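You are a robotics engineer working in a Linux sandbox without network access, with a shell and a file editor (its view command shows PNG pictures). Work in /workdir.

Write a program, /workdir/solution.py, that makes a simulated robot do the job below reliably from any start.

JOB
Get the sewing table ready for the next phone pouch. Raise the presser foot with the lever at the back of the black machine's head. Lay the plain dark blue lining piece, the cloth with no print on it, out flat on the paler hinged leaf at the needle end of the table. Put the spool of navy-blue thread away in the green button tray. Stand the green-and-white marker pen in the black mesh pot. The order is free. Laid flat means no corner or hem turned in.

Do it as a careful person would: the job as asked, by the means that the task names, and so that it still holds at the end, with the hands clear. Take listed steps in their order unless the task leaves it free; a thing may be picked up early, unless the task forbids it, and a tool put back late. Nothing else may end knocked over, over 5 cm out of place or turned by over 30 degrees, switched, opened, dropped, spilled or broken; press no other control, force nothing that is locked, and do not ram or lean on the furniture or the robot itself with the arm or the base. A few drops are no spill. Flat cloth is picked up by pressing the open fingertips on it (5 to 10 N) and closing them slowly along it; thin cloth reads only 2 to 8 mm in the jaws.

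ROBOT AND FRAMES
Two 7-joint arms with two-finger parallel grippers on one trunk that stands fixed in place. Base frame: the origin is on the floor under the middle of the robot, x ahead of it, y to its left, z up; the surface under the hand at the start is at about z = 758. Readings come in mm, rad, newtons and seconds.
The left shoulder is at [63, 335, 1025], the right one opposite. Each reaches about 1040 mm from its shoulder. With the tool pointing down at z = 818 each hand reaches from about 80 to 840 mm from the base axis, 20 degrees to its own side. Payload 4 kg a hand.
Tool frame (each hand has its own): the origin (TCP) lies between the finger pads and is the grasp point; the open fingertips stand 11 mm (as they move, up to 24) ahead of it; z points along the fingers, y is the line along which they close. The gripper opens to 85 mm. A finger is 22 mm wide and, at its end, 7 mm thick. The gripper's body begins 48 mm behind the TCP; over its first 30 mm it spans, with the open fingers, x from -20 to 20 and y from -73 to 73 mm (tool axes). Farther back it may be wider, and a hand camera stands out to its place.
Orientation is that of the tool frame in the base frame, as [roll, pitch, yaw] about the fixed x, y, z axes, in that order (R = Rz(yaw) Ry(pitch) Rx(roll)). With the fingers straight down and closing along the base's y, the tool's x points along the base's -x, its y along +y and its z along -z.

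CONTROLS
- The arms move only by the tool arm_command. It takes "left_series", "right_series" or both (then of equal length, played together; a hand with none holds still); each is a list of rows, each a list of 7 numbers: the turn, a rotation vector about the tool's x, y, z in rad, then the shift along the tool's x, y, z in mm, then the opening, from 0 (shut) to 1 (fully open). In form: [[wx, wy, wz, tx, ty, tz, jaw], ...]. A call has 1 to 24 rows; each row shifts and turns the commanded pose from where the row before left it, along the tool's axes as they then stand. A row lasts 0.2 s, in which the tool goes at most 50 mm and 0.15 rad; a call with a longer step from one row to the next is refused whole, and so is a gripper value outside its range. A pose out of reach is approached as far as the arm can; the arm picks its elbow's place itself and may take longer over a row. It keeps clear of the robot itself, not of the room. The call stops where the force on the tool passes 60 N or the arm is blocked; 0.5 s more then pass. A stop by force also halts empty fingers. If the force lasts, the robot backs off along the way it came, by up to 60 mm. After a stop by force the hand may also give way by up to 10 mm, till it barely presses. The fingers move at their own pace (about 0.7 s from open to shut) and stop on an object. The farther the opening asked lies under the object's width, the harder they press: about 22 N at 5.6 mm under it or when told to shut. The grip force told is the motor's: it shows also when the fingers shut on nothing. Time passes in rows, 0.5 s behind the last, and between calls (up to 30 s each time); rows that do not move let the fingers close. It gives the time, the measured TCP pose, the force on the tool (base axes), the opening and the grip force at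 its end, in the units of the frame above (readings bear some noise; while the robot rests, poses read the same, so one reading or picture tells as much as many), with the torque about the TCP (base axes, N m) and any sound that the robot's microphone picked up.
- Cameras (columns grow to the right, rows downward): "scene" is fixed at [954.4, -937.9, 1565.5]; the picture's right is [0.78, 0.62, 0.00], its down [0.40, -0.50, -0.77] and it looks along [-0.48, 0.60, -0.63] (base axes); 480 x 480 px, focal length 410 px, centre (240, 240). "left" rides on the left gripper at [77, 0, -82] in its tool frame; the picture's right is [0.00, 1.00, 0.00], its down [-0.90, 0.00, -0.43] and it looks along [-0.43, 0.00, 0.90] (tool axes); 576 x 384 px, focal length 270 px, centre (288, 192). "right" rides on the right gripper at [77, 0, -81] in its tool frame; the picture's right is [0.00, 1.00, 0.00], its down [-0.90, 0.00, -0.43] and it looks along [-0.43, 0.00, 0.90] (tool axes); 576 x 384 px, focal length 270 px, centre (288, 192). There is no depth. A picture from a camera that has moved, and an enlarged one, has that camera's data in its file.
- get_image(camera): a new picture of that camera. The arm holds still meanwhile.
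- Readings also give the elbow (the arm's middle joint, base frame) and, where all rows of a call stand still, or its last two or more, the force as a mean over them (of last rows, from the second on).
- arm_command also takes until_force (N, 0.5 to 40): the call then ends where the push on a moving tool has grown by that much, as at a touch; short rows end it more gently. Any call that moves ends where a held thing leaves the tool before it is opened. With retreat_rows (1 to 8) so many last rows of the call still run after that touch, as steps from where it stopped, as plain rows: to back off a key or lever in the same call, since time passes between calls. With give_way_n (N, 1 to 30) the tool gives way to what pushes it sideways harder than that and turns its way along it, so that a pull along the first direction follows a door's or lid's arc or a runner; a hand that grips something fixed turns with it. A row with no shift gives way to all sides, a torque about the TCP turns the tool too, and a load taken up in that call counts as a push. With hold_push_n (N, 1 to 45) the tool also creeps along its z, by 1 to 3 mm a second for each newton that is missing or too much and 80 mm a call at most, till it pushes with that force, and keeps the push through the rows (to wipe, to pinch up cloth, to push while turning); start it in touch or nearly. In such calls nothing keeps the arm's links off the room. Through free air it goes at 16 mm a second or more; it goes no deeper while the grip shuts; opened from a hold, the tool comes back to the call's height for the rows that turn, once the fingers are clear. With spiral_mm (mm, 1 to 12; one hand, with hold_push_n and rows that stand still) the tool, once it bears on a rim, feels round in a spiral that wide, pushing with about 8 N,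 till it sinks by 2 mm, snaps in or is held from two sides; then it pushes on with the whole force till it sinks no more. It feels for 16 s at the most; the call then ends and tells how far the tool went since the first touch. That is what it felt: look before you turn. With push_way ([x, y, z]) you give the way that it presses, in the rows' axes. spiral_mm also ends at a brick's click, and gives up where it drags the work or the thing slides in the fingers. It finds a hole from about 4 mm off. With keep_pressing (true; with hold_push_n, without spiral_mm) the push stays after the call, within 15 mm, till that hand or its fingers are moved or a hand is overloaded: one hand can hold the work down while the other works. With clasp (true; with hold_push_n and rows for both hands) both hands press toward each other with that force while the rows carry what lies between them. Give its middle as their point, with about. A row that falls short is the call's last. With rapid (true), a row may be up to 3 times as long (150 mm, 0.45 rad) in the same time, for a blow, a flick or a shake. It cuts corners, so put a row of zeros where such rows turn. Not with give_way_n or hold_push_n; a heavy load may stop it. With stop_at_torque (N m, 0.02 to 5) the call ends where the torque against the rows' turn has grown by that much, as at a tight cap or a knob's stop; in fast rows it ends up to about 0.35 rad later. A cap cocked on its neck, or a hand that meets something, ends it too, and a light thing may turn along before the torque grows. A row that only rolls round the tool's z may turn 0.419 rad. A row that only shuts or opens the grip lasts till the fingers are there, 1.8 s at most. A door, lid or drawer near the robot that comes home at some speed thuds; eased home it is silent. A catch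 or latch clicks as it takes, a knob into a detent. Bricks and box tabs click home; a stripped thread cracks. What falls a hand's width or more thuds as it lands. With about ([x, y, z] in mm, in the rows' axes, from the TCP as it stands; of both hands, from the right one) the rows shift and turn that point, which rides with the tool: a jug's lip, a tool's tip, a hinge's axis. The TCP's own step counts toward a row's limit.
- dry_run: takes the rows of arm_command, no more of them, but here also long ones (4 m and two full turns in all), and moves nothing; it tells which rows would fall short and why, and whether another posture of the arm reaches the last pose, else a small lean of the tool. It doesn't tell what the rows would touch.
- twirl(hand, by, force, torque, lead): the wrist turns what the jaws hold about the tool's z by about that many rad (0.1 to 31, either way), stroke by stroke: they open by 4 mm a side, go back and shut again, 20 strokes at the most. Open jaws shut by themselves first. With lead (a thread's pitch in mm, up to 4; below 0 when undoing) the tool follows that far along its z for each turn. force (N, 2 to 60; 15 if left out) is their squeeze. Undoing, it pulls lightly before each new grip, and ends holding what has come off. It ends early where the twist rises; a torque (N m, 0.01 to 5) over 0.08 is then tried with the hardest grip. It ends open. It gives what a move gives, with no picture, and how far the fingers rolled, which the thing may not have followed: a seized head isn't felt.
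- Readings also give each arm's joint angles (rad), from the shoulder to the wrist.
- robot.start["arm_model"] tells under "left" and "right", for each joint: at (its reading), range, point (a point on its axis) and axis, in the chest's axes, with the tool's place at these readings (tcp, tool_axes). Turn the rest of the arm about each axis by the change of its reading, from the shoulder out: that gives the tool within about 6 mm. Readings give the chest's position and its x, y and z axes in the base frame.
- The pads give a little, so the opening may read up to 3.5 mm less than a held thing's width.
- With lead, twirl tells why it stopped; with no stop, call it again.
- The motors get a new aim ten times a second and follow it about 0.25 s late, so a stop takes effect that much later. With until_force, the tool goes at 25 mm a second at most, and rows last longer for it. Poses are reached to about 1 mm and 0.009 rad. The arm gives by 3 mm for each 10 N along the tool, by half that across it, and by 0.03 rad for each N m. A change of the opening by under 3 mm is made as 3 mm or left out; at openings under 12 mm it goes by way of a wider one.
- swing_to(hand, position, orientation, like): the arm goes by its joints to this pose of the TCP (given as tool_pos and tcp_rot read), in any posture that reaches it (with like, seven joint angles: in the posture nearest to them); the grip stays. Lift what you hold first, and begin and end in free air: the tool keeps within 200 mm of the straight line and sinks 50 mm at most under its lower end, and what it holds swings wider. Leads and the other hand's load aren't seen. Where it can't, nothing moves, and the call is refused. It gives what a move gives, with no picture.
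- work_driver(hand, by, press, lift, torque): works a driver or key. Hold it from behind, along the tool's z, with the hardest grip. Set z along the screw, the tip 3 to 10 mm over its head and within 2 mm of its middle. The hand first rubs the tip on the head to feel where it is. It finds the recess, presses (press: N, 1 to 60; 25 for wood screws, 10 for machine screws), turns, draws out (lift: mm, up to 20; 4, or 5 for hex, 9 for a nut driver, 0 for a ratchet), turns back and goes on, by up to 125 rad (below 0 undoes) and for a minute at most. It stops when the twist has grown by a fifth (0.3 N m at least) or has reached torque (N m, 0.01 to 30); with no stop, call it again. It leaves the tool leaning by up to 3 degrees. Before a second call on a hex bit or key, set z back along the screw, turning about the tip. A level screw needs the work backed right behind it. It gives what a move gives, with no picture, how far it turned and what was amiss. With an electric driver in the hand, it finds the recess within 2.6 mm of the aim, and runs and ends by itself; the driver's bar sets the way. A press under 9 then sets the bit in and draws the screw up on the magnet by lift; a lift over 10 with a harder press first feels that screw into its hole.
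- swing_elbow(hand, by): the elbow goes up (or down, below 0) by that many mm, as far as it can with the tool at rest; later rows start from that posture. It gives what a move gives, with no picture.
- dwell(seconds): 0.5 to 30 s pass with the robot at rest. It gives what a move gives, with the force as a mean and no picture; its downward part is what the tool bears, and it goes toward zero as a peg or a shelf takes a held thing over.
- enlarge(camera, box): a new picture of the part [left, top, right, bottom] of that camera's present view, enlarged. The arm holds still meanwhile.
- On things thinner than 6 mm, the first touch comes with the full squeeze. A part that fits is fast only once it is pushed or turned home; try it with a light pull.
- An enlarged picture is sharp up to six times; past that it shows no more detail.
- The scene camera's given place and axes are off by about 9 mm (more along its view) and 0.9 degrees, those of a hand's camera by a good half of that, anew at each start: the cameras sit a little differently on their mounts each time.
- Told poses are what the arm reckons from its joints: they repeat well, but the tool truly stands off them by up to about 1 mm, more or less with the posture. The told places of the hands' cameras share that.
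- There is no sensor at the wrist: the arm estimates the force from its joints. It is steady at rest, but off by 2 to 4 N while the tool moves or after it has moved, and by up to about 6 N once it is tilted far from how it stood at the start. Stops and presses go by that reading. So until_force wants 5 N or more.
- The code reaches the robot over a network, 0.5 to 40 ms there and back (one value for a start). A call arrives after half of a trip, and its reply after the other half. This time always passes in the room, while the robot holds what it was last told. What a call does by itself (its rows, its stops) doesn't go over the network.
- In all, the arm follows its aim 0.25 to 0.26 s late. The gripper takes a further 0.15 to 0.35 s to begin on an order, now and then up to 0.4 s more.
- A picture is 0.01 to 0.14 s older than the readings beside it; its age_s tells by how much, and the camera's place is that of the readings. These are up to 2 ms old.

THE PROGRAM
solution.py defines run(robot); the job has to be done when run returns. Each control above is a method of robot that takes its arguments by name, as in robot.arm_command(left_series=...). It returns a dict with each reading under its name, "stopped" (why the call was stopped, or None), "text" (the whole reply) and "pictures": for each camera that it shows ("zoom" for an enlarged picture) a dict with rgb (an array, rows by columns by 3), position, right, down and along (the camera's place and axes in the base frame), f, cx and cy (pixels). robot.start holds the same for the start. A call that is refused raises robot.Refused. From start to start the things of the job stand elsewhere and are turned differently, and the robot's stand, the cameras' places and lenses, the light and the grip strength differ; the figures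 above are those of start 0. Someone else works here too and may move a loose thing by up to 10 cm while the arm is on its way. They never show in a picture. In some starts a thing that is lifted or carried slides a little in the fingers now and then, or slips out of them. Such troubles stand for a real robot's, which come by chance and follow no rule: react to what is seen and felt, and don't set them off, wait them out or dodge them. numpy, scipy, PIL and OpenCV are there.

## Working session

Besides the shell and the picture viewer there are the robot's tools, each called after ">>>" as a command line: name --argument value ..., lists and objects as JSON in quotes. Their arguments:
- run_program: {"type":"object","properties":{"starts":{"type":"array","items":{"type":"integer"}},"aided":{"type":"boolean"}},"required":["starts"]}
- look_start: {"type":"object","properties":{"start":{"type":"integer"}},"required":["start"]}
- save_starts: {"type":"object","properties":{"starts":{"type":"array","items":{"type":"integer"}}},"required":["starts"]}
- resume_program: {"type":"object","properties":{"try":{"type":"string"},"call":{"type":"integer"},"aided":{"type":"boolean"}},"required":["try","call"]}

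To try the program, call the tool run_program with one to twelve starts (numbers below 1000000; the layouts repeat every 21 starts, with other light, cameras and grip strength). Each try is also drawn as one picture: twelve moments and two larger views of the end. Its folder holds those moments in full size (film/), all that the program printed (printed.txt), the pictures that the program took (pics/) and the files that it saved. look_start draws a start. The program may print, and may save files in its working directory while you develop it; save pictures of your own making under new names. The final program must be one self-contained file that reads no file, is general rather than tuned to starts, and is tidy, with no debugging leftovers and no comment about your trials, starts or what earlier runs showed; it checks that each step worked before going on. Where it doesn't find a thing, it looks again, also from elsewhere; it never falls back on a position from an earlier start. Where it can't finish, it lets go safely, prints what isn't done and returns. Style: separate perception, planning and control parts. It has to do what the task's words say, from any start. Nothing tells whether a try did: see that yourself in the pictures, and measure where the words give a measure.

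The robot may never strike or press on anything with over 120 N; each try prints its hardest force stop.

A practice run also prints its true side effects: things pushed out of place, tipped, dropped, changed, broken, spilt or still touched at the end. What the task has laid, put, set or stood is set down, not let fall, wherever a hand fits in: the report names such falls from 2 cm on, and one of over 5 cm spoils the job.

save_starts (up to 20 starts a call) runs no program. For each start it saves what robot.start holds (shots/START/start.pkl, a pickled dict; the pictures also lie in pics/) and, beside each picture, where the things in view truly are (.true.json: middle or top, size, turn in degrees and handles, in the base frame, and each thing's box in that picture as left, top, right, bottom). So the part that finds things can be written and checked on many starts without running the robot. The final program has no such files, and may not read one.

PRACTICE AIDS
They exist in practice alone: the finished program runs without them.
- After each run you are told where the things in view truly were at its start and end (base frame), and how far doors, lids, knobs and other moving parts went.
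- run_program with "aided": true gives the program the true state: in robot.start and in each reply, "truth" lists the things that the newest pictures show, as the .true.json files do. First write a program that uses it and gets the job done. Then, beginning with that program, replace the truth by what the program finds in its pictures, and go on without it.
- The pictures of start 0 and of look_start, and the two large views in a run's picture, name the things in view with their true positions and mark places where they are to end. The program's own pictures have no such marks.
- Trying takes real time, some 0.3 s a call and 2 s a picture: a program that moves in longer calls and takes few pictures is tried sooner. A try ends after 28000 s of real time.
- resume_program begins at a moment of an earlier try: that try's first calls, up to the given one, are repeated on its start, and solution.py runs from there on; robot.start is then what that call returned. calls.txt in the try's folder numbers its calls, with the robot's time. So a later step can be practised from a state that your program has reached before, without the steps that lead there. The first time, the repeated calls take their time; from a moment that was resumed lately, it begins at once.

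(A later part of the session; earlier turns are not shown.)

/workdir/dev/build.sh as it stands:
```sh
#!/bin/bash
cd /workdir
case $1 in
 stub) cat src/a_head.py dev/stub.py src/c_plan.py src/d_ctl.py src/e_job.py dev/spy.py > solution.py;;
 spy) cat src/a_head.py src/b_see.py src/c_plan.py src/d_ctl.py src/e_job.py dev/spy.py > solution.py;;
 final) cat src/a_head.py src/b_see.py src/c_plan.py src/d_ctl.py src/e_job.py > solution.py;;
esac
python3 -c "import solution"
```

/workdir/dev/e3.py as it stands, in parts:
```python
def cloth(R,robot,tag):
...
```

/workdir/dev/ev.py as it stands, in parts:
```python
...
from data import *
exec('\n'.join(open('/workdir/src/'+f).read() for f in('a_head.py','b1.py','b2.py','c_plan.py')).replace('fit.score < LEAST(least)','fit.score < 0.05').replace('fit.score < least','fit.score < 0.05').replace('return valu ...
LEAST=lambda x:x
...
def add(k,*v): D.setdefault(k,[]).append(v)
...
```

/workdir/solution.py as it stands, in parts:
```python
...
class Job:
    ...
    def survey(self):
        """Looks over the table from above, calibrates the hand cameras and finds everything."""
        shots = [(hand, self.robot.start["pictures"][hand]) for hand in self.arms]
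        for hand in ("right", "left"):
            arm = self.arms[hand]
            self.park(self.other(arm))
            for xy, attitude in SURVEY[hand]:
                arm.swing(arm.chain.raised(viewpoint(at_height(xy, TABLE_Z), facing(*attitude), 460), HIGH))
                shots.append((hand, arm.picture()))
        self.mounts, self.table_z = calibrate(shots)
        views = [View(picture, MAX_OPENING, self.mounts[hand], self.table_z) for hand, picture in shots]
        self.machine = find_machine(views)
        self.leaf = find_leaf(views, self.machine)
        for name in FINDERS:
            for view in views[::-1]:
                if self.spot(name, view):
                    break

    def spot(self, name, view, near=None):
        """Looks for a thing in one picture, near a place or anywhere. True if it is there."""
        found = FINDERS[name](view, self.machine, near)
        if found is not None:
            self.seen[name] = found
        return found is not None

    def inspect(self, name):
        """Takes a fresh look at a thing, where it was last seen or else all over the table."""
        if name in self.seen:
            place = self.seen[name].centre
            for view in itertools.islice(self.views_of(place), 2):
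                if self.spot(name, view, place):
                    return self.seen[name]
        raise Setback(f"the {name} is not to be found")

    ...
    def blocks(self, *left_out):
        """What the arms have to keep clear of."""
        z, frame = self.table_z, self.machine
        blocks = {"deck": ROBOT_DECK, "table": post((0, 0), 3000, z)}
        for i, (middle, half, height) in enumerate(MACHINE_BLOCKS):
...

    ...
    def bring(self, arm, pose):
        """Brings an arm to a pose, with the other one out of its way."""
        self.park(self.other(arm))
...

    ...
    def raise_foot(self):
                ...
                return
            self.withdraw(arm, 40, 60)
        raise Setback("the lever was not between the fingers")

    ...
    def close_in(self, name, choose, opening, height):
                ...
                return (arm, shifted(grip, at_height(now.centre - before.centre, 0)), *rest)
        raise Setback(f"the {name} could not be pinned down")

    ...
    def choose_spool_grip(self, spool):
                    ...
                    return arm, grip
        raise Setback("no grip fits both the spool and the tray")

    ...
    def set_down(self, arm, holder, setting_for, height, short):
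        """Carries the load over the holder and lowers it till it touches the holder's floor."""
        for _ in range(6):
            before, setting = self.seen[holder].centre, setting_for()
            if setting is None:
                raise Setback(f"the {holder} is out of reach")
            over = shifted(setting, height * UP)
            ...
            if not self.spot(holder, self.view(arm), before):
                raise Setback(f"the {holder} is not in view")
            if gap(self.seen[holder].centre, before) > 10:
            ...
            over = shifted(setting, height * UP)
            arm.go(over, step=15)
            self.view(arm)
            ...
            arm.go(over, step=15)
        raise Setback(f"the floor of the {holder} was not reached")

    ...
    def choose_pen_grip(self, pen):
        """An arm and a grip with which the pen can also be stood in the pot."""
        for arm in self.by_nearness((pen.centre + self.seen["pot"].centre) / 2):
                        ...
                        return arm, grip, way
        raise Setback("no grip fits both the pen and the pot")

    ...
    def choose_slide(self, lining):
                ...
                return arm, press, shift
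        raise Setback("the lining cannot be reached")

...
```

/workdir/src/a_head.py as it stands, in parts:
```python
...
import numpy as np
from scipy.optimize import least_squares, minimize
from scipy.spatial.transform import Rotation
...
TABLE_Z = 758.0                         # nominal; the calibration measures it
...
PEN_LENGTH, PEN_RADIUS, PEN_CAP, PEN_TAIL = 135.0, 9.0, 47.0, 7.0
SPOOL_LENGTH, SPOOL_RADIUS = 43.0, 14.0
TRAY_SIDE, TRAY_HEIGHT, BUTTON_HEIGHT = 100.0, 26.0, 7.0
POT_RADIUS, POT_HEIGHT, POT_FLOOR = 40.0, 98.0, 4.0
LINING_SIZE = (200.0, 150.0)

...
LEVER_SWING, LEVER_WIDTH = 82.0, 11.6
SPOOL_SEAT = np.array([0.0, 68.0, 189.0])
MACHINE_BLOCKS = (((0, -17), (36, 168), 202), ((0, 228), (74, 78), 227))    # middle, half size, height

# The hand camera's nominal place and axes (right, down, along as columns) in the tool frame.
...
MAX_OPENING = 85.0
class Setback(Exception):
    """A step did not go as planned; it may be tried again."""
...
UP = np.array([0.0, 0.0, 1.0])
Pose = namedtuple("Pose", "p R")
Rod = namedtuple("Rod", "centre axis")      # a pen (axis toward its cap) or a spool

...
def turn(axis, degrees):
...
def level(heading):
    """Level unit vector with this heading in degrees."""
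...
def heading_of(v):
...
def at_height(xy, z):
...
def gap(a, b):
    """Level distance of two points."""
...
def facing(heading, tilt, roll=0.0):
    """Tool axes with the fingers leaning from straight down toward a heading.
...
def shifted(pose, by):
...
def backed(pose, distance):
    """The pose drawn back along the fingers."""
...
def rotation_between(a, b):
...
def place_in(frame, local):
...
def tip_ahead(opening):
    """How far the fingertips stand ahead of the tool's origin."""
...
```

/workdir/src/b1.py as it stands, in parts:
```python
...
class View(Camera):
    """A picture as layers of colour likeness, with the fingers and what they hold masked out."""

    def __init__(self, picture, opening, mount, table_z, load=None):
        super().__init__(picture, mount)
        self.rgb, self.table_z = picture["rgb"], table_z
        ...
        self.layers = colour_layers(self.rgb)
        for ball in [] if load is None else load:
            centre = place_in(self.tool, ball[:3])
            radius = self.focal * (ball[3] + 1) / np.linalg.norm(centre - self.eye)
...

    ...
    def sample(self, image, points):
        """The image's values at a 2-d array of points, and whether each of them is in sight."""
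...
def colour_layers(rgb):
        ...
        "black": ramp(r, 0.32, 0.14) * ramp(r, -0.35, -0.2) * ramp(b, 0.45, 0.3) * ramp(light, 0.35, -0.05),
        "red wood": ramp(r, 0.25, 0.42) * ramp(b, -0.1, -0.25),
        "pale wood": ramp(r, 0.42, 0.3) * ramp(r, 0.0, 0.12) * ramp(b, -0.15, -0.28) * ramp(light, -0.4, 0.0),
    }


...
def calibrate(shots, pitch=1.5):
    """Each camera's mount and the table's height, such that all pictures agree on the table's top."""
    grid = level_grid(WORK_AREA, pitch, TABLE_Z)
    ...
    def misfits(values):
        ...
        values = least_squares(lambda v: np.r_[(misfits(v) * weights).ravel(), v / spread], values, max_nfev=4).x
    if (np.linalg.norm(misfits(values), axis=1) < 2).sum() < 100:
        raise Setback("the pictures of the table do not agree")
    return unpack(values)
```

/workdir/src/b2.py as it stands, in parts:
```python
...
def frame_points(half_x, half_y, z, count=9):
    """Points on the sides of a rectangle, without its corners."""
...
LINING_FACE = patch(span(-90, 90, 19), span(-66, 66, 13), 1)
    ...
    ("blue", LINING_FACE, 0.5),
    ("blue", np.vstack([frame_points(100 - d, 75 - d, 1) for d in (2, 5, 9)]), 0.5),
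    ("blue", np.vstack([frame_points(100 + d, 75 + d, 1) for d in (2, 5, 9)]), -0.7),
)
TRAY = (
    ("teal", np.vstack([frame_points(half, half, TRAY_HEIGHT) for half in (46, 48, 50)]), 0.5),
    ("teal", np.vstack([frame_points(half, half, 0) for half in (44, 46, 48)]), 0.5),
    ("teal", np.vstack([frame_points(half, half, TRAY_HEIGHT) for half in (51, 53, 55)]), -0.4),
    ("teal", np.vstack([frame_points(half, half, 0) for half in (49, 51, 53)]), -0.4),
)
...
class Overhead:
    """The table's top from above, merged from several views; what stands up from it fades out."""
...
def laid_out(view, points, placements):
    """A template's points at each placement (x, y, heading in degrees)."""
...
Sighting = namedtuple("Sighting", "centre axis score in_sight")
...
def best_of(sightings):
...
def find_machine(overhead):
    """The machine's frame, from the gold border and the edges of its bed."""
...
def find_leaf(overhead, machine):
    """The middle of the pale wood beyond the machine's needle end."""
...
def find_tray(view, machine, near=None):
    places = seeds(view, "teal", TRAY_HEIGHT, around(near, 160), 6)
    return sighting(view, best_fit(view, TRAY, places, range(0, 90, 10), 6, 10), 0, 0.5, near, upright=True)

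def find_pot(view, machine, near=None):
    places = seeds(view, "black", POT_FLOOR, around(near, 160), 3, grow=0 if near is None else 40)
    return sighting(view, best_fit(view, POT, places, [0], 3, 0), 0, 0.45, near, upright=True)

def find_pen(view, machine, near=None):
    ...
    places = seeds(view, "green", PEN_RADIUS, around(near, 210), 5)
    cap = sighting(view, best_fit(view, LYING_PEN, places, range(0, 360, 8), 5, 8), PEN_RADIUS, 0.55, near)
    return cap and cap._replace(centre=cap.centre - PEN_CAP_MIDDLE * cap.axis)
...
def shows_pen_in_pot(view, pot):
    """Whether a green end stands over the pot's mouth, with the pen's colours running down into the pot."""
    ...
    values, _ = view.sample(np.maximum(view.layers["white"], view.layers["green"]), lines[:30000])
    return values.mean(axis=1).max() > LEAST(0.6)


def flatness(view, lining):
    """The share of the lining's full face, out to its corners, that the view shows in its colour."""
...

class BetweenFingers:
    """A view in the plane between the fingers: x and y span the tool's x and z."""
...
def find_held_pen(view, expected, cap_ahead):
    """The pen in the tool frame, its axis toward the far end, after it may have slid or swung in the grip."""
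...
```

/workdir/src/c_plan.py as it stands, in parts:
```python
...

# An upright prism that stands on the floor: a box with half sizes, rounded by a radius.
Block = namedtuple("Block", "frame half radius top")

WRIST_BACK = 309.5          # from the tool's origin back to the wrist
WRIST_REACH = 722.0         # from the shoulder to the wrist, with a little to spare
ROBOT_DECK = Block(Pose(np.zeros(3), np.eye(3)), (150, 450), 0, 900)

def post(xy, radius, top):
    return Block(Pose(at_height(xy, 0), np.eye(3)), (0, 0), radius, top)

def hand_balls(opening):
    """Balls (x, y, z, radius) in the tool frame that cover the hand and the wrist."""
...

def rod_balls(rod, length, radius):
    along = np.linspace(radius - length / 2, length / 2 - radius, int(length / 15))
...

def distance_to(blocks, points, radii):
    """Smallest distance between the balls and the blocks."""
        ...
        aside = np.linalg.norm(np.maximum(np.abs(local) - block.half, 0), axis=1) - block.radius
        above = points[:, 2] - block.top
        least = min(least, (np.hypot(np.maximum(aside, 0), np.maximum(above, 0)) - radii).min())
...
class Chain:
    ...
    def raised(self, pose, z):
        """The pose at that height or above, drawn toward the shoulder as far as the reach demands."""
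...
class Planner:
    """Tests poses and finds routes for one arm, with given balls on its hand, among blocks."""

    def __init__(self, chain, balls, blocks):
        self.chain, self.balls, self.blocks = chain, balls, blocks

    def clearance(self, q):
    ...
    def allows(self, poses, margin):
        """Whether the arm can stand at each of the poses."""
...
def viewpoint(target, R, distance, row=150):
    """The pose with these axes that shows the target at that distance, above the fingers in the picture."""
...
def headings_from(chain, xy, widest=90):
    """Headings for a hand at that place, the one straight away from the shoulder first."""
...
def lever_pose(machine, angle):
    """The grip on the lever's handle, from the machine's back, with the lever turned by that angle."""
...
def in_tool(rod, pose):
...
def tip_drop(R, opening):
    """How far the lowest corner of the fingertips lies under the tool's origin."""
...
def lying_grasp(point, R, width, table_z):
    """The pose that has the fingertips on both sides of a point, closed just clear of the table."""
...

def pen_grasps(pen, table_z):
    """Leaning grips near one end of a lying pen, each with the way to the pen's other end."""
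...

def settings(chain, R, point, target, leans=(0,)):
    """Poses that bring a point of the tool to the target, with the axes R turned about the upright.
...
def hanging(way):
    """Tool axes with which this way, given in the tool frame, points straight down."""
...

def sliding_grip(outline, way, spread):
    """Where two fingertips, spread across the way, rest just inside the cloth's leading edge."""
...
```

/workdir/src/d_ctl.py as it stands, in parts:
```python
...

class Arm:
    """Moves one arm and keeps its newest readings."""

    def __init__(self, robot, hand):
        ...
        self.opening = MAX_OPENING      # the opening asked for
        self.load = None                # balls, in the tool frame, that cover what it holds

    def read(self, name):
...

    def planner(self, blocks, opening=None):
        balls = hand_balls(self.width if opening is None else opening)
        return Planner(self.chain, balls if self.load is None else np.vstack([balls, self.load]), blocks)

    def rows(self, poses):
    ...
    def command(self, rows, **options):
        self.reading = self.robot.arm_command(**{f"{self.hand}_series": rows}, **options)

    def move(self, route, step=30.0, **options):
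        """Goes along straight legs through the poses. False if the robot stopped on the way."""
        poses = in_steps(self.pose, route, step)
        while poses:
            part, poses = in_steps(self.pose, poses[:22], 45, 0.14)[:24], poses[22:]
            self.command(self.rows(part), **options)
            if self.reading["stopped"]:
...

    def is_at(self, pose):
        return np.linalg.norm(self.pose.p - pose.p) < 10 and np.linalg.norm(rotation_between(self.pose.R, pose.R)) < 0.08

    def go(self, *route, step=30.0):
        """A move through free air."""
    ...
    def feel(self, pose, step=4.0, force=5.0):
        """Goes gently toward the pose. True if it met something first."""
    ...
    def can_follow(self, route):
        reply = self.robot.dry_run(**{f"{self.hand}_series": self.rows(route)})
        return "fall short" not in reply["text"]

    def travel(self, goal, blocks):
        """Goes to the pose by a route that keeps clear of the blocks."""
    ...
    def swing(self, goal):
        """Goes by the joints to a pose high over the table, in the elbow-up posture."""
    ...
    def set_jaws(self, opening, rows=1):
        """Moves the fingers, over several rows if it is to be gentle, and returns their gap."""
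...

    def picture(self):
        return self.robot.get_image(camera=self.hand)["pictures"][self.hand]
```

```bash
cd /workdir; python3 - <<'E'
s=open('src/a_head.py').read()
s=s.replace('''MACHINE_BLOCKS = (((0, -17), (36, 168), 202), ((0, 228), (74, 78), 227))    # middle, half size, height
''','''MACHINE_BLOCKS = (                      # middle, half size, lowest and highest point
    ((0, -145), (34, 40), 0, 202),      # head
    ((0, -30), (28, 76), 105, 195),     # arm
    ((0, 95), (42, 55), 0, 202),        # pillar
    ((0, 228), (74, 78), 0, 227),       # hand wheel and crank
)
''').replace('from scipy.optimize import least_squares, minimize','from scipy.optimize import least_squares').replace('LINING_SIZE = (200.0, 150.0)','LINING_HALF = (100.0, 75.0)')
s=s.replace('''Rod = namedtuple("Rod", "centre axis")      # a pen (axis toward its cap) or a spool''','''Rod = namedtuple("Rod", "centre axis")      # a pen or a spool''')
open('src/a_head.py','w').write(s)

s=open('src/b1.py').read()
s=s.replace('''    """A picture as layers of colour likeness, with the fingers and what they hold masked out."""

    def __init__(self, picture, opening, mount, table_z, load=None):
''','''    """A picture as layers of colour likeness, with the hand's own fingers masked out."""

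    def __init__(self, picture, opening, mount, table_z):
''').replace('''        for ball in [] if load is None else load:
''','''
    def hide(self, balls):
        """Masks out what the hand holds, given as balls in the tool frame."""
        for ball in balls:
''')
open('src/b1.py','w').write(s)

s=open('src/b2.py').read()
s=s.replace('(46, 48, 50)]','(43, 45, 47)]').replace('(44, 46, 48)]','(41, 43, 45)]').replace('(51, 53, 55)]','(49.5, 51, 53)]').replace('(49, 51, 53)]','(47.5, 49, 51)]')
s=s.replace('frame_points(100 - d, 75 - d, 1)','frame_points(*np.subtract(LINING_HALF, d), 1)').replace('frame_points(100 + d, 75 + d, 1)','frame_points(*np.add(LINING_HALF, d), 1)')
s=s.replace('LEAST(least)','least').replace('LEAST(0.6)','0.6').replace('6, 10), 0, 0.5, near','6, 10), 0, 0.35, near').replace('3, 0), 0, 0.45, near','3, 0), 0, 0.42, near').replace('PEN_RADIUS, 0.55, near','PEN_RADIUS, 0.52, near')
a=s.index('def flatness');b=s.index('class BetweenFingers')
s=s[:a]+'''def bare_spots(view, lining):
    """The points of the lining's full face, out to its corners, where the view shows no cloth."""
    points = laid_out(view, LINING_FACE, np.array([[*lining.centre[:2], heading_of(lining.axis)]]))
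    values, seen = view.sample(view.layers["blue"], points)
    return points[(values < 0.3) & (seen > 0)]


'''+s[b:]
open('src/b2.py','w').write(s)

s=open('src/c_plan.py').read()
s=s.replace('''# An upright prism that stands on the floor: a box with half sizes, rounded by a radius.
Block = namedtuple("Block", "frame half radius top")''','''# An upright prism: a box with half sizes, rounded by a radius.
Block = namedtuple("Block", "frame half radius bottom top")''').replace('(150, 450), 0, 900)','(150, 450), 0, 0, 900)').replace('(0, 0), radius, top)','(0, 0), radius, 0, top)')
s=s.replace('above = points[:, 2] - block.top','above = np.maximum(points[:, 2] - block.top, block.bottom - points[:, 2])')
a=s.index('def pen_grasps');b=s.index('def settings')
s=s[:a]+'''def pen_grips(pen, table_z):
    """Leaning grips near one end of a lying pen. Askew ones turn the pen as the fingers close."""
    for skew, tilt, roll, end in itertools.product((0, 25, -25, 45, -45), (30, 45), (180, 0), (1, -1)):
        point, heading = pen.centre - 36 * end * pen.axis, heading_of(end * pen.axis) + skew
        pose = lying_grasp(point, facing(heading, tilt, roll), 2 * PEN_RADIUS, table_z)
        held = in_tool(Rod(point + 36 * level(heading), level(heading)), pose)
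        yield Grip(pose, 45 + 0.7 * abs(skew), True, Load("pen", held, pose.R, end > 0))


def spool_grips(spool, chain, tilt, table_z):
    """Grips on a standing spool's upper half, or across or along a lying one."""
    lying = abs(spool.axis[2]) < 0.7
    if lying:
        straight = level(heading_of(spool.centre - chain.shoulder))
        headings = sorted((heading_of(spool.axis) + 90 * k for k in range(4)), key=lambda h: -level(h) @ straight)
    else:
        headings = headings_from(chain, spool.centre, 180)
    for roll, heading in itertools.product((0, 180), headings):
        R = facing(heading, tilt, roll)
        if lying:
            pose = lying_grasp(spool.centre, R, 2 * SPOOL_RADIUS, table_z)
        else:
            pose = backed(Pose(spool.centre + 8 * UP, R), 8)
        yield Grip(pose, 62 if lying else 46, lying, Load("spool", in_tool(spool, pose), R, True))


'''+s[b:]
a=s.index('def sliding_grip')
s=s[:a]+'''def sliding_spot(lining, way, spread):
    """Where two fingertips, spread across the way, rest just inside the cloth's leading edge."""
    sides = np.array([lining.axis, np.cross(UP, lining.axis)])
    room = np.subtract(LINING_HALF, 20) - np.abs(sides @ np.cross(UP, way)) * spread / 2
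    return lining.centre + way * (room / np.maximum(np.abs(sides @ way), 1e-6)).min()


'''
a=s.index('def rod_balls');b=s.index('def distance_to')
s=s[:a]+'''def load_balls(load):
    """Balls in the tool frame that cover a held thing."""
    length, radius = (PEN_LENGTH, PEN_RADIUS) if load.name == "pen" else (SPOOL_LENGTH, SPOOL_RADIUS + 2)
    along = np.linspace(radius - length / 2, length / 2 - radius, round(length / 12))
    return np.c_[load.rod.centre + along[:, None] * load.rod.axis, np.full(len(along), radius + 2)]


'''+s[b:]
s=s.replace('''WRIST_BACK = 309.5 ''','''# A held thing: its place in the tool frame (a pen's axis toward its far end), the tool's axes
# when it was taken, and whether the far end is the cap.
Load = namedtuple("Load", "name rod taken cap_ahead")
# A pose for the hand, how wide it opens, whether the fingertips go down to the table, and what it then holds.
Grip = namedtuple("Grip", "pose opening on_table load")

WRIST_BACK = 309.5 ''')
s=s.replace('''    """Tests poses and finds routes for one arm, with given balls on its hand, among blocks."""

    def __init__(self, chain, balls, blocks):
        self.chain, self.balls, self.blocks = chain, balls, blocks
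''','''    """Tests poses and finds routes for one arm and its load among blocks."""

    def __init__(self, chain, blocks, opening, load=None):
        self.chain, self.blocks = chain, blocks
        self.balls = hand_balls(opening) if load is None else np.vstack([hand_balls(opening), load_balls(load)])
''')
open('src/c_plan.py','w').write(s)

s=open('src/d_ctl.py').read()
s=s.replace('''        self.load = None                # balls, in the tool frame, that cover what it holds
''','''        self.load = None
''')
s=s.replace('''    def planner(self, blocks, opening=None):
        balls = hand_balls(self.width if opening is None else opening)
        return Planner(self.chain, balls if self.load is None else np.vstack([balls, self.load]), blocks)
''','''    def planner(self, blocks):
        return Planner(self.chain, blocks, self.width, self.load)
''')
s=s.replace('''        self.reading = self.robot.arm_command(**{f"{self.hand}_series": rows}, **options)
''','''        try:
            self.reading = self.robot.arm_command(**{f"{self.hand}_series": rows}, **options)
        except self.robot.Refused as refusal:
            raise Setback(f"a move of the {self.hand} arm was refused: {refusal}") from None
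        if self.load and (self.width < 10 or "left the tool" in (self.reading["stopped"] or "")):
            load, self.load = self.load, None
            raise Dropped(load.name, place_in(self.pose, load.rod.centre))
''')
s=s.replace('''class Arm:
''','''class Dropped(Setback):
    def __init__(self, name, place):
        super().__init__(f"the {name} slipped out of the fingers")
        self.name, self.place = name, place


class Arm:
''')
s=s.replace('''    def is_at(self, pose):
        return np.linalg.norm(self.pose.p - pose.p) < 10 and np.linalg.norm(rotation_between(self.pose.R, pose.R)) < 0.08
''','''    def is_at(self, pose, distance=10.0, angle=0.08):
        return (np.linalg.norm(self.pose.p - pose.p) < distance
                and np.linalg.norm(rotation_between(self.pose.R, pose.R)) < angle)
''')
s=s.replace('''        reply = self.robot.dry_run(**{f"{self.hand}_series": self.rows(route)})
        return "fall short" not in reply["text"]
''','''        try:
            return "fall short" not in self.robot.dry_run(**{f"{self.hand}_series": self.rows(route)})["text"]
        except self.robot.Refused:
            return False
''')
s=s.replace('''    def picture(self):''','''    def let_go(self, opening):
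        self.load = None
        self.set_jaws(opening, rows=5)

    def picture(self):''')
open('src/d_ctl.py','w').write(s)
E
cat > src/e_job.py <<'E'
# ======================================================================================
# The job
# ======================================================================================

# Pictures from above: the hand, the point looked at (x, y), and the hand's heading, tilt and roll.
SURVEY = (
    ("right", (680, -540), (-15, 30, 0)), ("right", (780, -250), (10, 35, 0)), ("right", (480, -200), (30, 40, 0)),
    ("right", (470, -250), (-90, 0, 0)), ("right", (510, -450), (0, 5, 0)),
    ("left", (470, 0), (-90, 0, 0)), ("left", (500, 0), (-30, 5, 0)), ("left", (470, -30), (-40, 40, 0)),
    ("left", (780, 60), (-20, 35, 0)),
)
WIDER_SURVEY = (
    ("left", (650, -60), (-40, 15, 0)), ("left", (900, 200), (-10, 50, 0)), ("left", (560, 300), (0, 20, 0)),
    ("right", (660, -130), (20, 15, 0)), ("right", (920, -150), (10, 50, 0)), ("right", (900, -560), (-15, 50, 0)),
    ("right", (450, -620), (-35, 20, 0)),
)
PARKED = {"left": Pose(np.array([380.0, 450.0, 1150.0]), facing(20, 10)),
          "right": Pose(np.array([380.0, -620.0, 1150.0]), facing(-35, 10))}
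HIGH = 1090.0               # a hand at this height is well clear of all that stands on the table
FINDERS = {"pen": find_pen, "spool": find_spool, "tray": find_tray, "pot": find_pot, "lining": find_lining}
# Where a loaded hand stands to see the holder past its fingers: ahead of and beside the place over it.
LOOKOUTS = {"tray": ((-35, 0), (-70, 60), (-70, -60), (0, 70), (0, -70), (-130, 0), (0, 0)),
            "pot": ((-120, 70), (-120, -70), (-50, 110), (-50, -110), (-180, 0), (0, 120), (0, -120), (-80, 0))}


class Workplace:
    """The two arms and what is known of the table; it looks and moves, but handles nothing."""

    def __init__(self, robot):
        self.start = robot.start
        self.arms = {hand: Arm(robot, hand) for hand in ("left", "right")}
        self.mounts, self.table_z = None, TABLE_Z
        self.machine, self.leaf = None, None
        self.seen = {}          # the newest sighting of each loose thing
        self.last_view = None

    # ---- looking ------------------------------------------------------------------------

    def survey(self):
        """Looks over the table from above, calibrates the hand cameras and finds everything."""
        shots = [(hand, self.start["pictures"][hand]) for hand in self.arms]
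        for plan in (SURVEY, WIDER_SURVEY):
            shots += [(arm.hand, arm.picture()) for arm in self.tour(plan)]
            self.mounts, self.table_z = calibrate(shots)
            views = [View(picture, MAX_OPENING, self.mounts[hand], self.table_z) for hand, picture in shots]
            overhead = Overhead(views, ("gold", "red wood", "pale wood"))
            self.machine = find_machine(overhead)
            if self.machine is None:
                continue
            self.leaf = find_leaf(overhead, self.machine)
            seat = place_in(self.machine, SPOOL_SEAT)
            for name, find in FINDERS.items():
                found = best_of(find(view, self.machine, seat) for view in views) if name == "spool" else None
                found = found or best_of(find(view, self.machine) for view in views)
                if found:
                    self.seen[name] = found
            if self.leaf and len(self.seen) == len(FINDERS):
                return
        if self.machine is None:
            raise Setback("the sewing machine is not to be found")

    def tour(self, plan):
        """Brings the hands to the planned places one by one and yields the arm that is there."""
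        for hand, xy, attitude in plan:
            arm = self.arms[hand]
            try:
                self.park(self.other(arm))
                self.go_high(arm, arm.chain.raised(viewpoint(at_height(xy, TABLE_Z), facing(*attitude), 460), HIGH))
            except Setback as setback:
                print(f"A picture is left out: {setback}.")
                continue
            yield arm

    def view(self, arm):
        """A new picture; if the hand holds the pen, also how the pen now sits in it."""
        self.last_view = view = View(arm.picture(), arm.width, self.mounts[arm.hand], self.table_z)
        if arm.load and arm.load.name == "pen":
            arm.load = arm.load._replace(rod=find_held_pen(view, arm.load.rod, arm.load.cap_ahead))
        if arm.load:
            view.hide(load_balls(arm.load))
        return view

    def views_of(self, place, distance=330):
        """Pictures of a place on the table from several sides."""
        for side in (0, 50, -50):
            for arm, tilt in itertools.product(self.by_nearness(place), (45, 25)):
                R = facing(heading_of(place - arm.chain.shoulder) + side, tilt)
                pose = arm.chain.raised(viewpoint(at_height(place, self.table_z), R, distance, row=130), 0)
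                pose = next((p for p in (pose, arm.chain.raised(pose, 1030))
                             if arm.planner(self.blocks()).allows([p], 25)), None)
                if pose:
                    self.bring(arm, pose)
                    yield self.view(arm)
                    break

    def spot(self, name, view, near=None):
        """Looks for a thing in one picture, near a place or anywhere. True if it is there."""
        found = FINDERS[name](view, self.machine, near)
        if found:
            self.seen[name] = found
        return found is not None

    def find(self, name):
        """Takes a fresh look for a thing: where it is expected, else all over the table."""
        expected = self.seen.pop(name, None)
        if expected and any(self.spot(name, view, expected.centre) for view in self.views_of(expected.centre)):
            return self.seen[name]
        if any(self.spot(name, self.view(arm)) for arm in self.tour(SURVEY + WIDER_SURVEY)):
            return self.seen[name]
        raise Setback(f"the {name} is not to be found")

    def known(self, name):
        """The newest sighting of a thing; a mere expectation is looked up first."""
        return self.seen[name] if name in self.seen and self.seen[name].score > 0 else self.find(name)

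    def expect(self, name, place):
        """Notes where a thing that has been moved should be looked for."""
        self.seen[name] = Sighting(at_height(place, self.table_z), UP, 0.0, 0.0)

    def is_in(self, name, holder):
        return name in self.seen and holder in self.seen and gap(self.seen[name].centre, self.seen[holder].centre) < 42

    # ---- moving -------------------------------------------------------------------------

    def other(self, arm):
        return self.arms["left" if arm.hand == "right" else "right"]

    def by_nearness(self, place):
        return sorted(self.arms.values(), key=lambda arm: gap(arm.chain.shoulder, place))

    def blocks(self, *left_out):
        """What the arms have to keep clear of."""
        z, frame = self.table_z, self.machine
        blocks = {"deck": ROBOT_DECK, "table": post((0, 0), 3000, z),
                  "pin": post(place_in(frame, SPOOL_SEAT), SPOOL_RADIUS, z + SPOOL_SEAT[2] + SPOOL_LENGTH)}
        for i, (middle, half, bottom, top) in enumerate(MACHINE_BLOCKS):
            blocks[i] = Block(Pose(place_in(frame, at_height(middle, 0)), frame.R), half, 0, z + bottom, z + top)
        if "pot" in self.seen:
            blocks["pot"] = post(self.seen["pot"].centre, POT_RADIUS, z + POT_HEIGHT)
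        if self.is_in("pen", "pot"):
            blocks["pen"] = post(self.seen["pot"].centre, POT_RADIUS + 10, z + POT_FLOOR + PEN_LENGTH)
        if "tray" in self.seen:
            height = BUTTON_HEIGHT + SPOOL_LENGTH if self.is_in("spool", "tray") else TRAY_HEIGHT
            blocks["tray"] = post(self.seen["tray"].centre, 0.62 * TRAY_SIDE, z + height)
        return [block for name, block in blocks.items() if name not in left_out]

    def go_high(self, arm, pose):
        """Brings an arm to a pose high over the table."""
        if arm.pose.p[2] < HIGH - 10:
            arm.travel(arm.chain.raised(arm.pose, HIGH), self.blocks())
        arm.swing(pose)

    def park(self, arm):
        if not arm.is_at(PARKED[arm.hand]):
            self.go_high(arm, PARKED[arm.hand])

    def bring(self, arm, pose):
        """Brings an arm to a pose, with the other one out of its way."""
        self.park(self.other(arm))
        arm.travel(pose, self.blocks())


class Job(Workplace):
    """The four steps, each with its check."""

    def __init__(self, robot):
        super().__init__(robot)
        self.foot_up = False

    # ---- the presser foot ---------------------------------------------------------------

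    def raise_foot(self):
        """Pinches the lever and leads it up along its arc; a second pinch tells that it stays there."""
        arm = self.arms["left"]
        for angle in (0, 28, 56, LEVER_SWING):
            grip = lever_pose(self.machine, angle)
            arm.set_jaws(40)
            self.bring(arm, backed(grip, 60))
            pinched = not arm.feel(grip, force=8) and abs(arm.set_jaws(0, rows=5) - LEVER_WIDTH) < 5
            if pinched:
                arm.go(*[lever_pose(self.machine, a) for a in np.linspace(angle, LEVER_SWING, 13)[1:]], step=8)
                arm.set_jaws(26, rows=3)
                self.foot_up = abs(arm.set_jaws(0, rows=4) - LEVER_WIDTH) < 5
            arm.let_go(40)
            arm.go(backed(arm.pose, 60), step=12)
            if pinched:
                return
        raise Setback("the lever was not between the fingers")

    def foot_is_up(self):
        return self.foot_up

    # ---- picking up and setting down ----------------------------------------------------

    def close_in(self, name, choose, height):
        """Hovers over the chosen grip till a look from there confirms it."""
        confirmed = False
        for _ in range(6):
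            thing = self.known(name)
            arm, grip = choose(thing)
            hover = shifted(grip.pose, height * UP)
            if abs(arm.opening - grip.opening) > 3:
                arm.set_jaws(grip.opening)
            if confirmed and arm.is_at(hover, 12, 0.25):
                arm.go(hover)
                return arm, grip
            self.bring(arm, hover)
            confirmed = self.spot(name, self.view(arm), thing.centre)
            if not confirmed:
                self.seen[name] = thing._replace(score=0.0)
        raise Setback(f"the {name} could not be pinned down")

    def pick(self, arm, grip, widths):
        """Goes down to the grip, closes the fingers and lifts. The thing's width has to lie in the range."""
        arm.go(shifted(grip.pose, 25 * UP), step=15)
        if grip.on_table:
            arm.feel(shifted(grip.pose, -16 * UP), step=3)
            stretch = tip_drop(grip.pose.R, widths[0]) - tip_drop(grip.pose.R, grip.opening)
            free = arm.pose.p[2] + stretch < grip.pose.p[2] + 5
            arm.go(shifted(arm.pose, (3 + stretch) * UP))
        else:
            free = not arm.feel(grip.pose, force=7)
        self.expect(grip.load.name, place_in(grip.pose, grip.load.rod.centre))
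        if not free or not widths[0] < arm.set_jaws(0, rows=6) < widths[1]:
            arm.let_go(grip.opening)
            arm.go(shifted(arm.pose, 70 * UP), step=15)
            raise Setback(f"the grip on the {grip.load.name} missed")
        arm.load = grip.load
        arm.go(shifted(arm.pose, 60 * UP), step=8)

    def set_down(self, arm, holder, plan, height):
        """Carries the load over the holder and lowers it till it touches the holder's floor.

        plan(arm, load) gives the pose in which the load rests there.
        """
        misses, touches = 0, 0
        for _ in range(10):
            before, setting = self.seen[holder].centre, plan(arm, arm.load)
            if setting is None:
                raise Setback(f"the {holder} is out of reach")
            heading = turn(UP, heading_of(setting.R[:, 2]))
            lookouts = [shifted(setting, heading @ at_height(xy, height)) for xy in LOOKOUTS[holder]]
            lookouts = [pose for pose in lookouts if arm.planner(self.blocks()).allows([pose], 12)]
            if misses >= len(lookouts):
                self.expect(holder, before)
                raise Setback(f"the {holder} is not in view")
            self.bring(arm, lookouts[misses])
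            if not self.spot(holder, self.view(arm), before):
                misses += 1
                continue
            misses, place, setting = 0, self.seen[holder].centre, plan(arm, arm.load)
            if setting is None or gap(place, before) > 25:
                continue
            over = shifted(setting, height * UP)
            self.bring(arm, over)
            if arm.feel(shifted(setting, -18 * UP)) and arm.pose.p[2] < setting.p[2] + 16:
                touches += 1
                found = FINDERS[holder](self.view(arm), self.machine, place)
                if gap(found.centre, place) < 20 if found else touches > 1:
                    self.expect(arm.load.name, place)
                    return
            arm.go(at_least_over(arm.pose, over), step=15)
        raise Setback(f"the floor of the {holder} was not reached")

    def put_aside(self, arm):
        """Sets a load that cannot be delivered down on a free part of the table, the way it was taken."""
        load = arm.load
        planner = Planner(arm.chain, self.blocks("table"), arm.width + 14, load)
        standing = abs((load.taken @ load.rod.axis)[2]) > 0.7
        height = PEN_RADIUS if load.name == "pen" else SPOOL_LENGTH / 2 if standing else SPOOL_RADIUS
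        for x, y in itertools.product((140, 240, 330), (-280, -150, 0, 120)):
            target = place_in(self.machine, (x, y, height))
            for pose in settings(arm.chain, load.taken, load.rod.centre, target):
                if planner.allows([pose, shifted(pose, 50 * UP)], 25):
                    self.bring(arm, shifted(pose, 50 * UP))
                    arm.feel(shifted(pose, -20 * UP))
                    arm.let_go(arm.width + 14)
                    self.expect(load.name, target)
                    return arm.go(shifted(arm.pose, 70 * UP), step=12)
        raise Setback(f"there is no free place for the {load.name}")

    # ---- the spool ----------------------------------------------------------------------

    def tray_setting(self, arm, load, leans=(0, 8, -8, 16, -16, 25)):
        standing = abs((load.taken @ load.rod.axis)[2]) > 0.7
        height = BUTTON_HEIGHT + (SPOOL_LENGTH / 2 if standing else SPOOL_RADIUS)
        target = at_height(self.seen["tray"].centre, self.table_z + height)
        planner = Planner(arm.chain, self.blocks("tray", "table"), 44, load)
        poses = settings(arm.chain, load.taken, load.rod.centre, target, leans)
        return next((pose for pose in poses if planner.allows([pose, shifted(pose, 60 * UP)], 15)), None)

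    def choose_spool_grip(self, spool):
        """An arm and a grip with which the spool can also be set down in the tray, if possible with reach to spare."""
        arms = self.by_nearness(self.seen["tray"].centre)
        for (spare, leans), tilt, arm in itertools.product(((50, [0]), (0, [0]), (0, [12, 24])),
                                                           (30, 38, 45, 52, 20, 10, 58), arms):
            for grip in spool_grips(spool, arm.chain, tilt, self.table_z):
                planner = Planner(arm.chain, self.blocks("pin"), grip.opening)
                if planner.allows([grip.pose, shifted(grip.pose, 60 * UP)], 3):
                    setting = self.tray_setting(arm, grip.load, leans)
                    if setting and arm.chain.stretch(setting) < WRIST_REACH - spare:
                        return arm, grip
                    break
        raise Setback("no grip fits both the spool and the tray")

    def put_spool_away(self):
        self.known("tray")
        arm, grip = self.close_in("spool", self.choose_spool_grip, 60)
        self.pick(arm, grip, (21, 47))
        self.set_down(arm, "tray", self.tray_setting, 60)
        arm.let_go(arm.width + 13)
        arm.go(shifted(arm.pose, 70 * UP), step=12)

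    def spool_is_away(self):
        place = self.find("tray").centre
        if not self.spot("spool", self.last_view, place):
            self.find("spool")
        return self.is_in("spool", "tray")

    # ---- the pen ------------------------------------------------------------------------

    def pot_setting(self, arm, load):
        depth = (POT_HEIGHT - POT_FLOOR) / 2
        target = at_height(self.seen["pot"].centre, self.table_z + POT_FLOOR + depth)
        point = load.rod.centre + (PEN_LENGTH / 2 - depth) * load.rod.axis
        planner = Planner(arm.chain, self.blocks("pot", "pen", "table"), 36, load)
        poses = settings(arm.chain, hanging(load.rod.axis), point, target, (0, -10, 10, -18))
        return next((pose for pose in poses if planner.allows([pose, shifted(pose, 125 * UP)], 20)), None)

    def choose_pen_grip(self, pen):
        """An arm and a grip with which the pen can also be stood in the pot."""
        arms = self.by_nearness((pen.centre + self.seen["pot"].centre) / 2)
        for grip, arm in itertools.product(pen_grips(pen, self.table_z), arms):
            planner = Planner(arm.chain, self.blocks(), grip.opening)
            if planner.allows([grip.pose, shifted(grip.pose, 80 * UP)], 3) and self.pot_setting(arm, grip.load):
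                return arm, grip
        raise Setback("no grip fits both the pen and the pot")

    def stand_pen(self):
        self.known("pot")
        arm, grip = self.close_in("pen", self.choose_pen_grip, 80)
        self.pick(arm, grip, (12, 24))
        self.view(arm)
        self.set_down(arm, "pot", self.pot_setting, 125)
        arm.let_go(35)
        arm.go(backed(arm.pose, 80), step=12)

    def pen_stands(self):
        pot = self.find("pot")
        for view in itertools.chain([self.last_view], itertools.islice(self.views_of(pot.centre), 1, None)):
            if shows_pen_in_pot(view, pot):
                self.expect("pen", pot.centre)
                return True
        return False

    # ---- the lining ---------------------------------------------------------------------

    def lining_shift(self, lining):
        """The slide that brings the lining to the leaf or, once there, draws it away from a tucked-in part."""
        shift = at_height(self.leaf.centre - lining.centre, 0)
        if np.linalg.norm(shift) < 30 and self.tucked is not None:
            return 25 * level(heading_of(lining.centre - self.tucked))
        return shift

    def choose_press(self, lining):
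        """An arm and the pose in which its open fingertips press on the lining to slide it."""
        shift = self.lining_shift(lining)
        spot = sliding_spot(lining, level(heading_of(shift)), 70)
        for tilt, arm, side in itertools.product((25, 35, 15, 45), self.by_nearness(spot), (0, 180, 30, -30, 150, -150)):
            R = facing(heading_of(-shift) + side, tilt)
            press = Pose(spot - tip_ahead(70) * R[:, 2] + 11 * R[:, 0], R)
            course = [press, shifted(press, 80 * UP), shifted(press, shift / 2), shifted(press, shift)]
            if Planner(arm.chain, self.blocks("table"), 70).allows(course, 10):
                return arm, Grip(press, 70, True, None)
        raise Setback("the lining cannot be reached")

    def lay_lining(self):
        """Presses lightly on the lining's leading edge and slides it over, so that it stays flat."""
        if self.leaf is None:
            raise Setback("the leaf is not to be found")
        arm, press = self.close_in("lining", self.choose_press, 80)
        lining = self.seen["lining"]
        shift = self.lining_shift(lining)
        arm.go(shifted(press.pose, 20 * UP), step=15)
        if arm.feel(shifted(press.pose, -14 * UP), step=3) and arm.pose.p[2] < press.pose.p[2] + 8:
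            self.expect("lining", lining.centre + shift)
            arm.move([shifted(arm.pose, shift)], step=8, hold_push_n=5, push_way=(arm.pose.R.T @ -UP).tolist())
        arm.go(shifted(arm.pose, 70 * UP), step=10)

    def lining_is_laid(self):
        lining = self.find("lining")
        bare = bare_spots(self.last_view, lining)
        self.tucked = bare.mean(axis=0) if len(bare) > 2 else None
        return self.leaf is not None and gap(lining.centre, self.leaf.centre) < 30 and self.tucked is None

    # ---- seeing a step through ----------------------------------------------------------

    def attempt(self, action):
        """Runs an action or a check. After a setback it frees and clears the hands and gives False."""
        try:
            return action()
        except Setback as setback:
            print(f"Setback: {setback}.")
            if isinstance(setback, Dropped):
                self.expect(setback.name, setback.place)
        for arm in self.arms.values():
            self.clear(arm)
        return False

    def clear(self, arm):
        """Empties a hand safely and parks it."""
        for _ in range(3):
            try:
                if arm.load:
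                    self.put_aside(arm)
                elif arm.opening < 30:
                    arm.let_go(40)
                return self.park(arm)
            except Dropped as drop:
                self.expect(drop.name, drop.place)
            except Setback:
                try:
                    arm.feel(shifted(backed(arm.pose, 30), 30 * UP), force=10)
                except Setback as setback:
                    print(f"Setback: {setback}.")

    def see_through(self, action, check, tries=4):
        for _ in range(tries):
            self.attempt(action)
            if self.attempt(check):
                return True
        return False


def run(robot):
    job = Job(robot)
    try:
        job.survey()
    except Setback as setback:
        print(f"Nothing is done: {setback}.")
        return
    steps = {
        "raise the presser foot": (job.raise_foot, job.foot_is_up),
        "put the spool in the tray": (job.put_spool_away, job.spool_is_away),
        "stand the pen in the pot": (job.stand_pen, job.pen_stands),
        "lay the lining flat on the leaf": (job.lay_lining, job.lining_is_laid),
    }
    for action, check in steps.values():
        job.see_through(action, check)
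    undone = [name for name, (action, check) in steps.items()
              if not job.attempt(check) and not job.see_through(action, check, tries=2)]
    for arm in job.arms.values():
        job.clear(arm)
    print("Not done: " + "; ".join(undone) + "." if undone else "The table is ready.")
E
python3 - <<'E'
s=open('/workdir/src/e_job.py').read()
s=s.replace('arm.go(at_least_over(arm.pose, over), step=15)','arm.go(over, step=15)').replace('''        self.foot_up = False

''','''        self.foot_up = False
        self.tucked = None      # where the lining was last seen turned in

''')
open('/workdir/src/e_job.py','w').write(s)
s=open('/workdir/src/b1.py').read()
s=s.replace('''    if (np.linalg.norm(misfits(values), axis=1) < 2).sum() < 100:
        raise Setback("the pictures of the table do not agree")
''','')
open('/workdir/src/b1.py','w').write(s)
E
sed -i 's#src/b_see.py#src/b1.py src/b2.py#' dev/build.sh; dev/build.sh spy; wc -l solution.py; python3 dev/ev.py tray runs/009* runs/010* | cut -c1-150
```

```text
1468 solution.py
tray global n 53 score [0.31 0.49 0.6 ] err [1.9 6. ] bias [-1.3 -0. ] miss 1 ['5/14'] false 0.07:392@15/16 0.06:265@15/11
tray near other n 13 score [0.5  0.54 0.59] err [2.2 7.7] bias [-0.7 -1.6] miss 3 ['12/60', '12/66'] false 0.62:21@14/75 0.30:56@12/60 0.30:66@12/66
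tray near set_down n 18 score [0.47 0.48 0.52] err [ 1.7 10.2] bias [1.1 0.4] miss 0 [] false
```

>>> run_program --starts '[7,9]' --aided true

```text
start 7: the program ran to its end; ended at 299 s after 171 calls; force stops 0; side effects: none; picture: runs/011_start7/film.png
truly, at the start (base frame, mm): presser foot lever middle [449.0, -197.0, 839.0], turned to -0.0 degrees (shut 0.0, open 80.0); quilted lining piece middle [838.0, -578.0, 759.0], its own corners [[934.0, -659.0, 758.0], [942.0, -511.0, 758.0], [744.0, -500.0, 759.0], [737.0, -648.0, 759.0]], 100% lying open; table leaf top top [530.0, -600.0, 758.0], turned 90.0 degrees; navy thread spool middle [500.0, 18.0, 968.0], turned 90.0 degrees; button tray middle [789.0, 31.0, 771.0], turned 150.0 degrees; marker pen middle [480.0, -370.0, 767.0], turned 90.0 degrees; pen pot middle [672.0, -219.0, 807.0], turned -165.0 degrees; bobbin winder lever middle [469.0, 62.0, 954.0], turned to 0.0 degrees (shut 0.0, open 50.0); winder spindle middle [512.0, 58.0, 950.0], turned to 0.0 degrees (shut 0.0, open 360.0); foot pressure screw middle [483.0, -196.0, 956.0], turned to 0.0 degrees (shut -180.0, open 180.0); hand wheel middle [500.0, 119.0, 903.0], turned to -0.0 degrees (shut 0.0, open 360.0); hand crank middle [500.0, 198.0, 956.0], turned to -0.0 degrees (shut 0.0, open 360.0); stitch length lever middle [552.0, 56.0, 829.0], turned to 22.0 degrees (shut 30.0, open -28.0); needle bar middle [496.0, -199.0, 865.0], slid to 7.7 (shut -3.0, open 29.0); thread tension dial middle [481.0, -222.0, 861.0], turned to 0.0 degrees (shut -120.0, open 120.0); presser foot middle [484.0, -200.0, 816.0], slid to -0.0 (shut 0.0, open 10.0)
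truly, at the end (base frame, mm): presser foot lever middle [430.0, -197.0, 882.0], turned to 80.0 degrees (shut 0.0, open 80.0); quilted lining piece middle [528.0, -598.0, 759.0], its own corners [[627.0, -675.0, 758.0], [628.0, -526.0, 758.0], [431.0, -524.0, 759.0], [430.0, -673.0, 759.0]], 100% lying open; table leaf top top [530.0, -600.0, 758.0], turned 90.0 degrees; navy thread spool middle [786.0, 31.0, 787.0], turned 93.0 degrees; button tray middle [789.0, 31.0, 771.0], turned 150.0 degrees; marker pen middle [668.0, -223.0, 830.0], turned 96.0 degrees; pen pot middle [672.0, -219.0, 807.0], turned -165.0 degrees; hand crank middle [500.0, 198.0, 956.0], turned to -0.0 degrees (shut 0.0, open 360.0); pink thread spool middle [395.0, 430.0, 779.0], turned 90.0 degrees; hand wheel middle [500.0, 119.0, 903.0], turned to -0.0 degrees (shut 0.0, open 360.0); table leaf middle [529.0, -551.0, 749.0], turned to -0.0 degrees (shut 0.0, open 119.0); cloth snippet middle [381.0, 250.0, 760.0], its own corners [[386.0, 241.0, 758.0], [383.0, 263.0, 758.0], [375.0, 264.0, 760.0], [376.0, 238.0, 762.0]], 100% lying open; bobbin winder lever middle [469.0, 62.0, 954.0], turned to 0.0 degrees (shut 0.0, open 50.0)
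truly, parts that move: presser foot lever turns from 0 (shut) to 80 (open) degrees: -0 at the start, -0 to 80 on the way, 80 at the end; bobbin winder lever turns from 0 (shut) to 50 (open) degrees: 0 at the start, 0 to 0 on the way, 0 at the end; winder spindle turns from 0 (shut) to 360 (open) degrees: 0 at the start, 0 to 0 on the way, 0 at the end; foot pressure screw turns from -180 (shut) to 180 (open) degrees: 0 at the start, 0 to 0 on the way, 0 at the end; hand wheel turns from 0 (shut) to 360 (open) degrees: -0 at the start, -0 to -0 on the way, -0 at the end; hand crank turns from 0 (shut) to 360 (open) degrees: -0 at the start, -0 to -0 on the way, -0 at the end; stitch length lever turns from 30 (shut) to -28 (open) degrees: 22 at the start, 22 to 22 on the way, 22 at the end; needle bar slides from -3 (shut) to 29 (open) mm: 7.7 at the start, 7.7 to 7.7 on the way, 7.7 at the end
Setback: the pen slipped out of the fingers.
Setback: no clear route for the right arm.
The table is ready.

start 9: the program ran to its end; ended at 208 s after 112 calls; force stops 0; side effects: none; picture: runs/011_start9/film.png
truly, at the start (base frame, mm): presser foot lever middle [449.0, -97.0, 839.0], turned to -0.0 degrees (shut 0.0, open 80.0); quilted lining piece middle [838.0, -478.0, 759.0], its own corners [[934.0, -559.0, 758.0], [942.0, -411.0, 758.0], [744.0, -400.0, 759.0], [737.0, -548.0, 759.0]], 100% lying open; table leaf top top [530.0, -500.0, 758.0], turned 90.0 degrees; navy thread spool middle [500.0, 118.0, 968.0], turned 90.0 degrees; button tray middle [828.0, 151.0, 771.0], turned -22.0 degrees; marker pen middle [480.0, -270.0, 767.0], turned 90.0 degrees; pen pot middle [832.0, -174.0, 807.0], turned 2.0 degrees; bobbin winder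 lever middle [468.0, 162.0, 954.0], turned to 0.0 degrees (shut 0.0, open 50.0); winder spindle middle [512.0, 158.0, 950.0], turned to 0.0 degrees (shut 0.0, open 360.0); foot pressure screw middle [483.0, -96.0, 956.0], turned to 0.0 degrees (shut -180.0, open 180.0); hand wheel middle [500.0, 219.0, 903.0], turned to -0.0 degrees (shut 0.0, open 360.0); hand crank middle [500.0, 298.0, 956.0], turned to -0.0 degrees (shut 0.0, open 360.0); thread tension dial middle [481.0, -122.0, 861.0], turned to 0.0 degrees (shut -120.0, open 120.0); presser foot middle [484.0, -100.0, 816.0], slid to -0.0 (shut 0.0, open 10.0)
truly, at the end (base frame, mm): presser foot lever middle [430.0, -97.0, 882.0], turned to 80.0 degrees (shut 0.0, open 80.0); quilted lining piece middle [531.0, -500.0, 759.0], its own corners [[628.0, -581.0, 758.0], [635.0, -432.0, 758.0], [438.0, -422.0, 759.0], [430.0, -570.0, 759.0]], 100% lying open; table leaf top top [530.0, -500.0, 758.0], turned 90.0 degrees; navy thread spool middle [827.0, 152.0, 787.0], turned 102.0 degrees; button tray middle [828.0, 151.0, 771.0], turned -22.0 degrees; marker pen middle [830.0, -174.0, 830.0], turned -161.0 degrees; pen pot middle [832.0, -174.0, 807.0], turned 2.0 degrees; hand crank middle [500.0, 298.0, 956.0], turned to -0.0 degrees (shut 0.0, open 360.0); hand wheel middle [500.0, 219.0, 903.0], turned to -0.0 degrees (shut 0.0, open 360.0); bobbin winder lever middle [468.0, 162.0, 954.0], turned to 0.0 degrees (shut 0.0, open 50.0); winder spindle middle [512.0, 158.0, 950.0], turned to 0.0 degrees (shut 0.0, open 360.0); pink thread spool middle [395.0, 530.0, 779.0], turned 90.0 degrees; white thread spool middle [422.0, 594.0, 779.0], turned 90.0 degrees; empty bobbin middle [470.0, 535.0, 764.0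], turned 90.0 degrees; black thread spool middle [379.0, 624.0, 779.0], turned 90.0 degrees; pink bobbin middle [488.0, 583.0, 764.0], turned 90.0 degrees
truly, parts that move: presser foot lever turns from 0 (shut) to 80 (open) degrees: -0 at the start, -0 to 80 on the way, 80 at the end; bobbin winder lever turns from 0 (shut) to 50 (open) degrees: 0 at the start, 0 to 0 on the way, 0 at the end; winder spindle turns from 0 (shut) to 360 (open) degrees: 0 at the start, 0 to 0 on the way, 0 at the end; foot pressure screw turns from -180 (shut) to 180 (open) degrees: 0 at the start, 0 to 0 on the way, 0 at the end; hand wheel turns from 0 (shut) to 360 (open) degrees: -0 at the start, -0 to -0 on the way, -0 at the end; hand crank turns from 0 (shut) to 360 (open) degrees: -0 at the start, -0 to -0 on the way, -0 at the end; thread tension dial turns from -120 (shut) to 120 (open) degrees: 0 at the start, 0 to 0 on the way, 0 at the end; presser foot slides from 0 (shut) to 10 (open) mm: -0 at the start, -0 to 8.3 on the way, 8.3 at the end
The table is ready.
```

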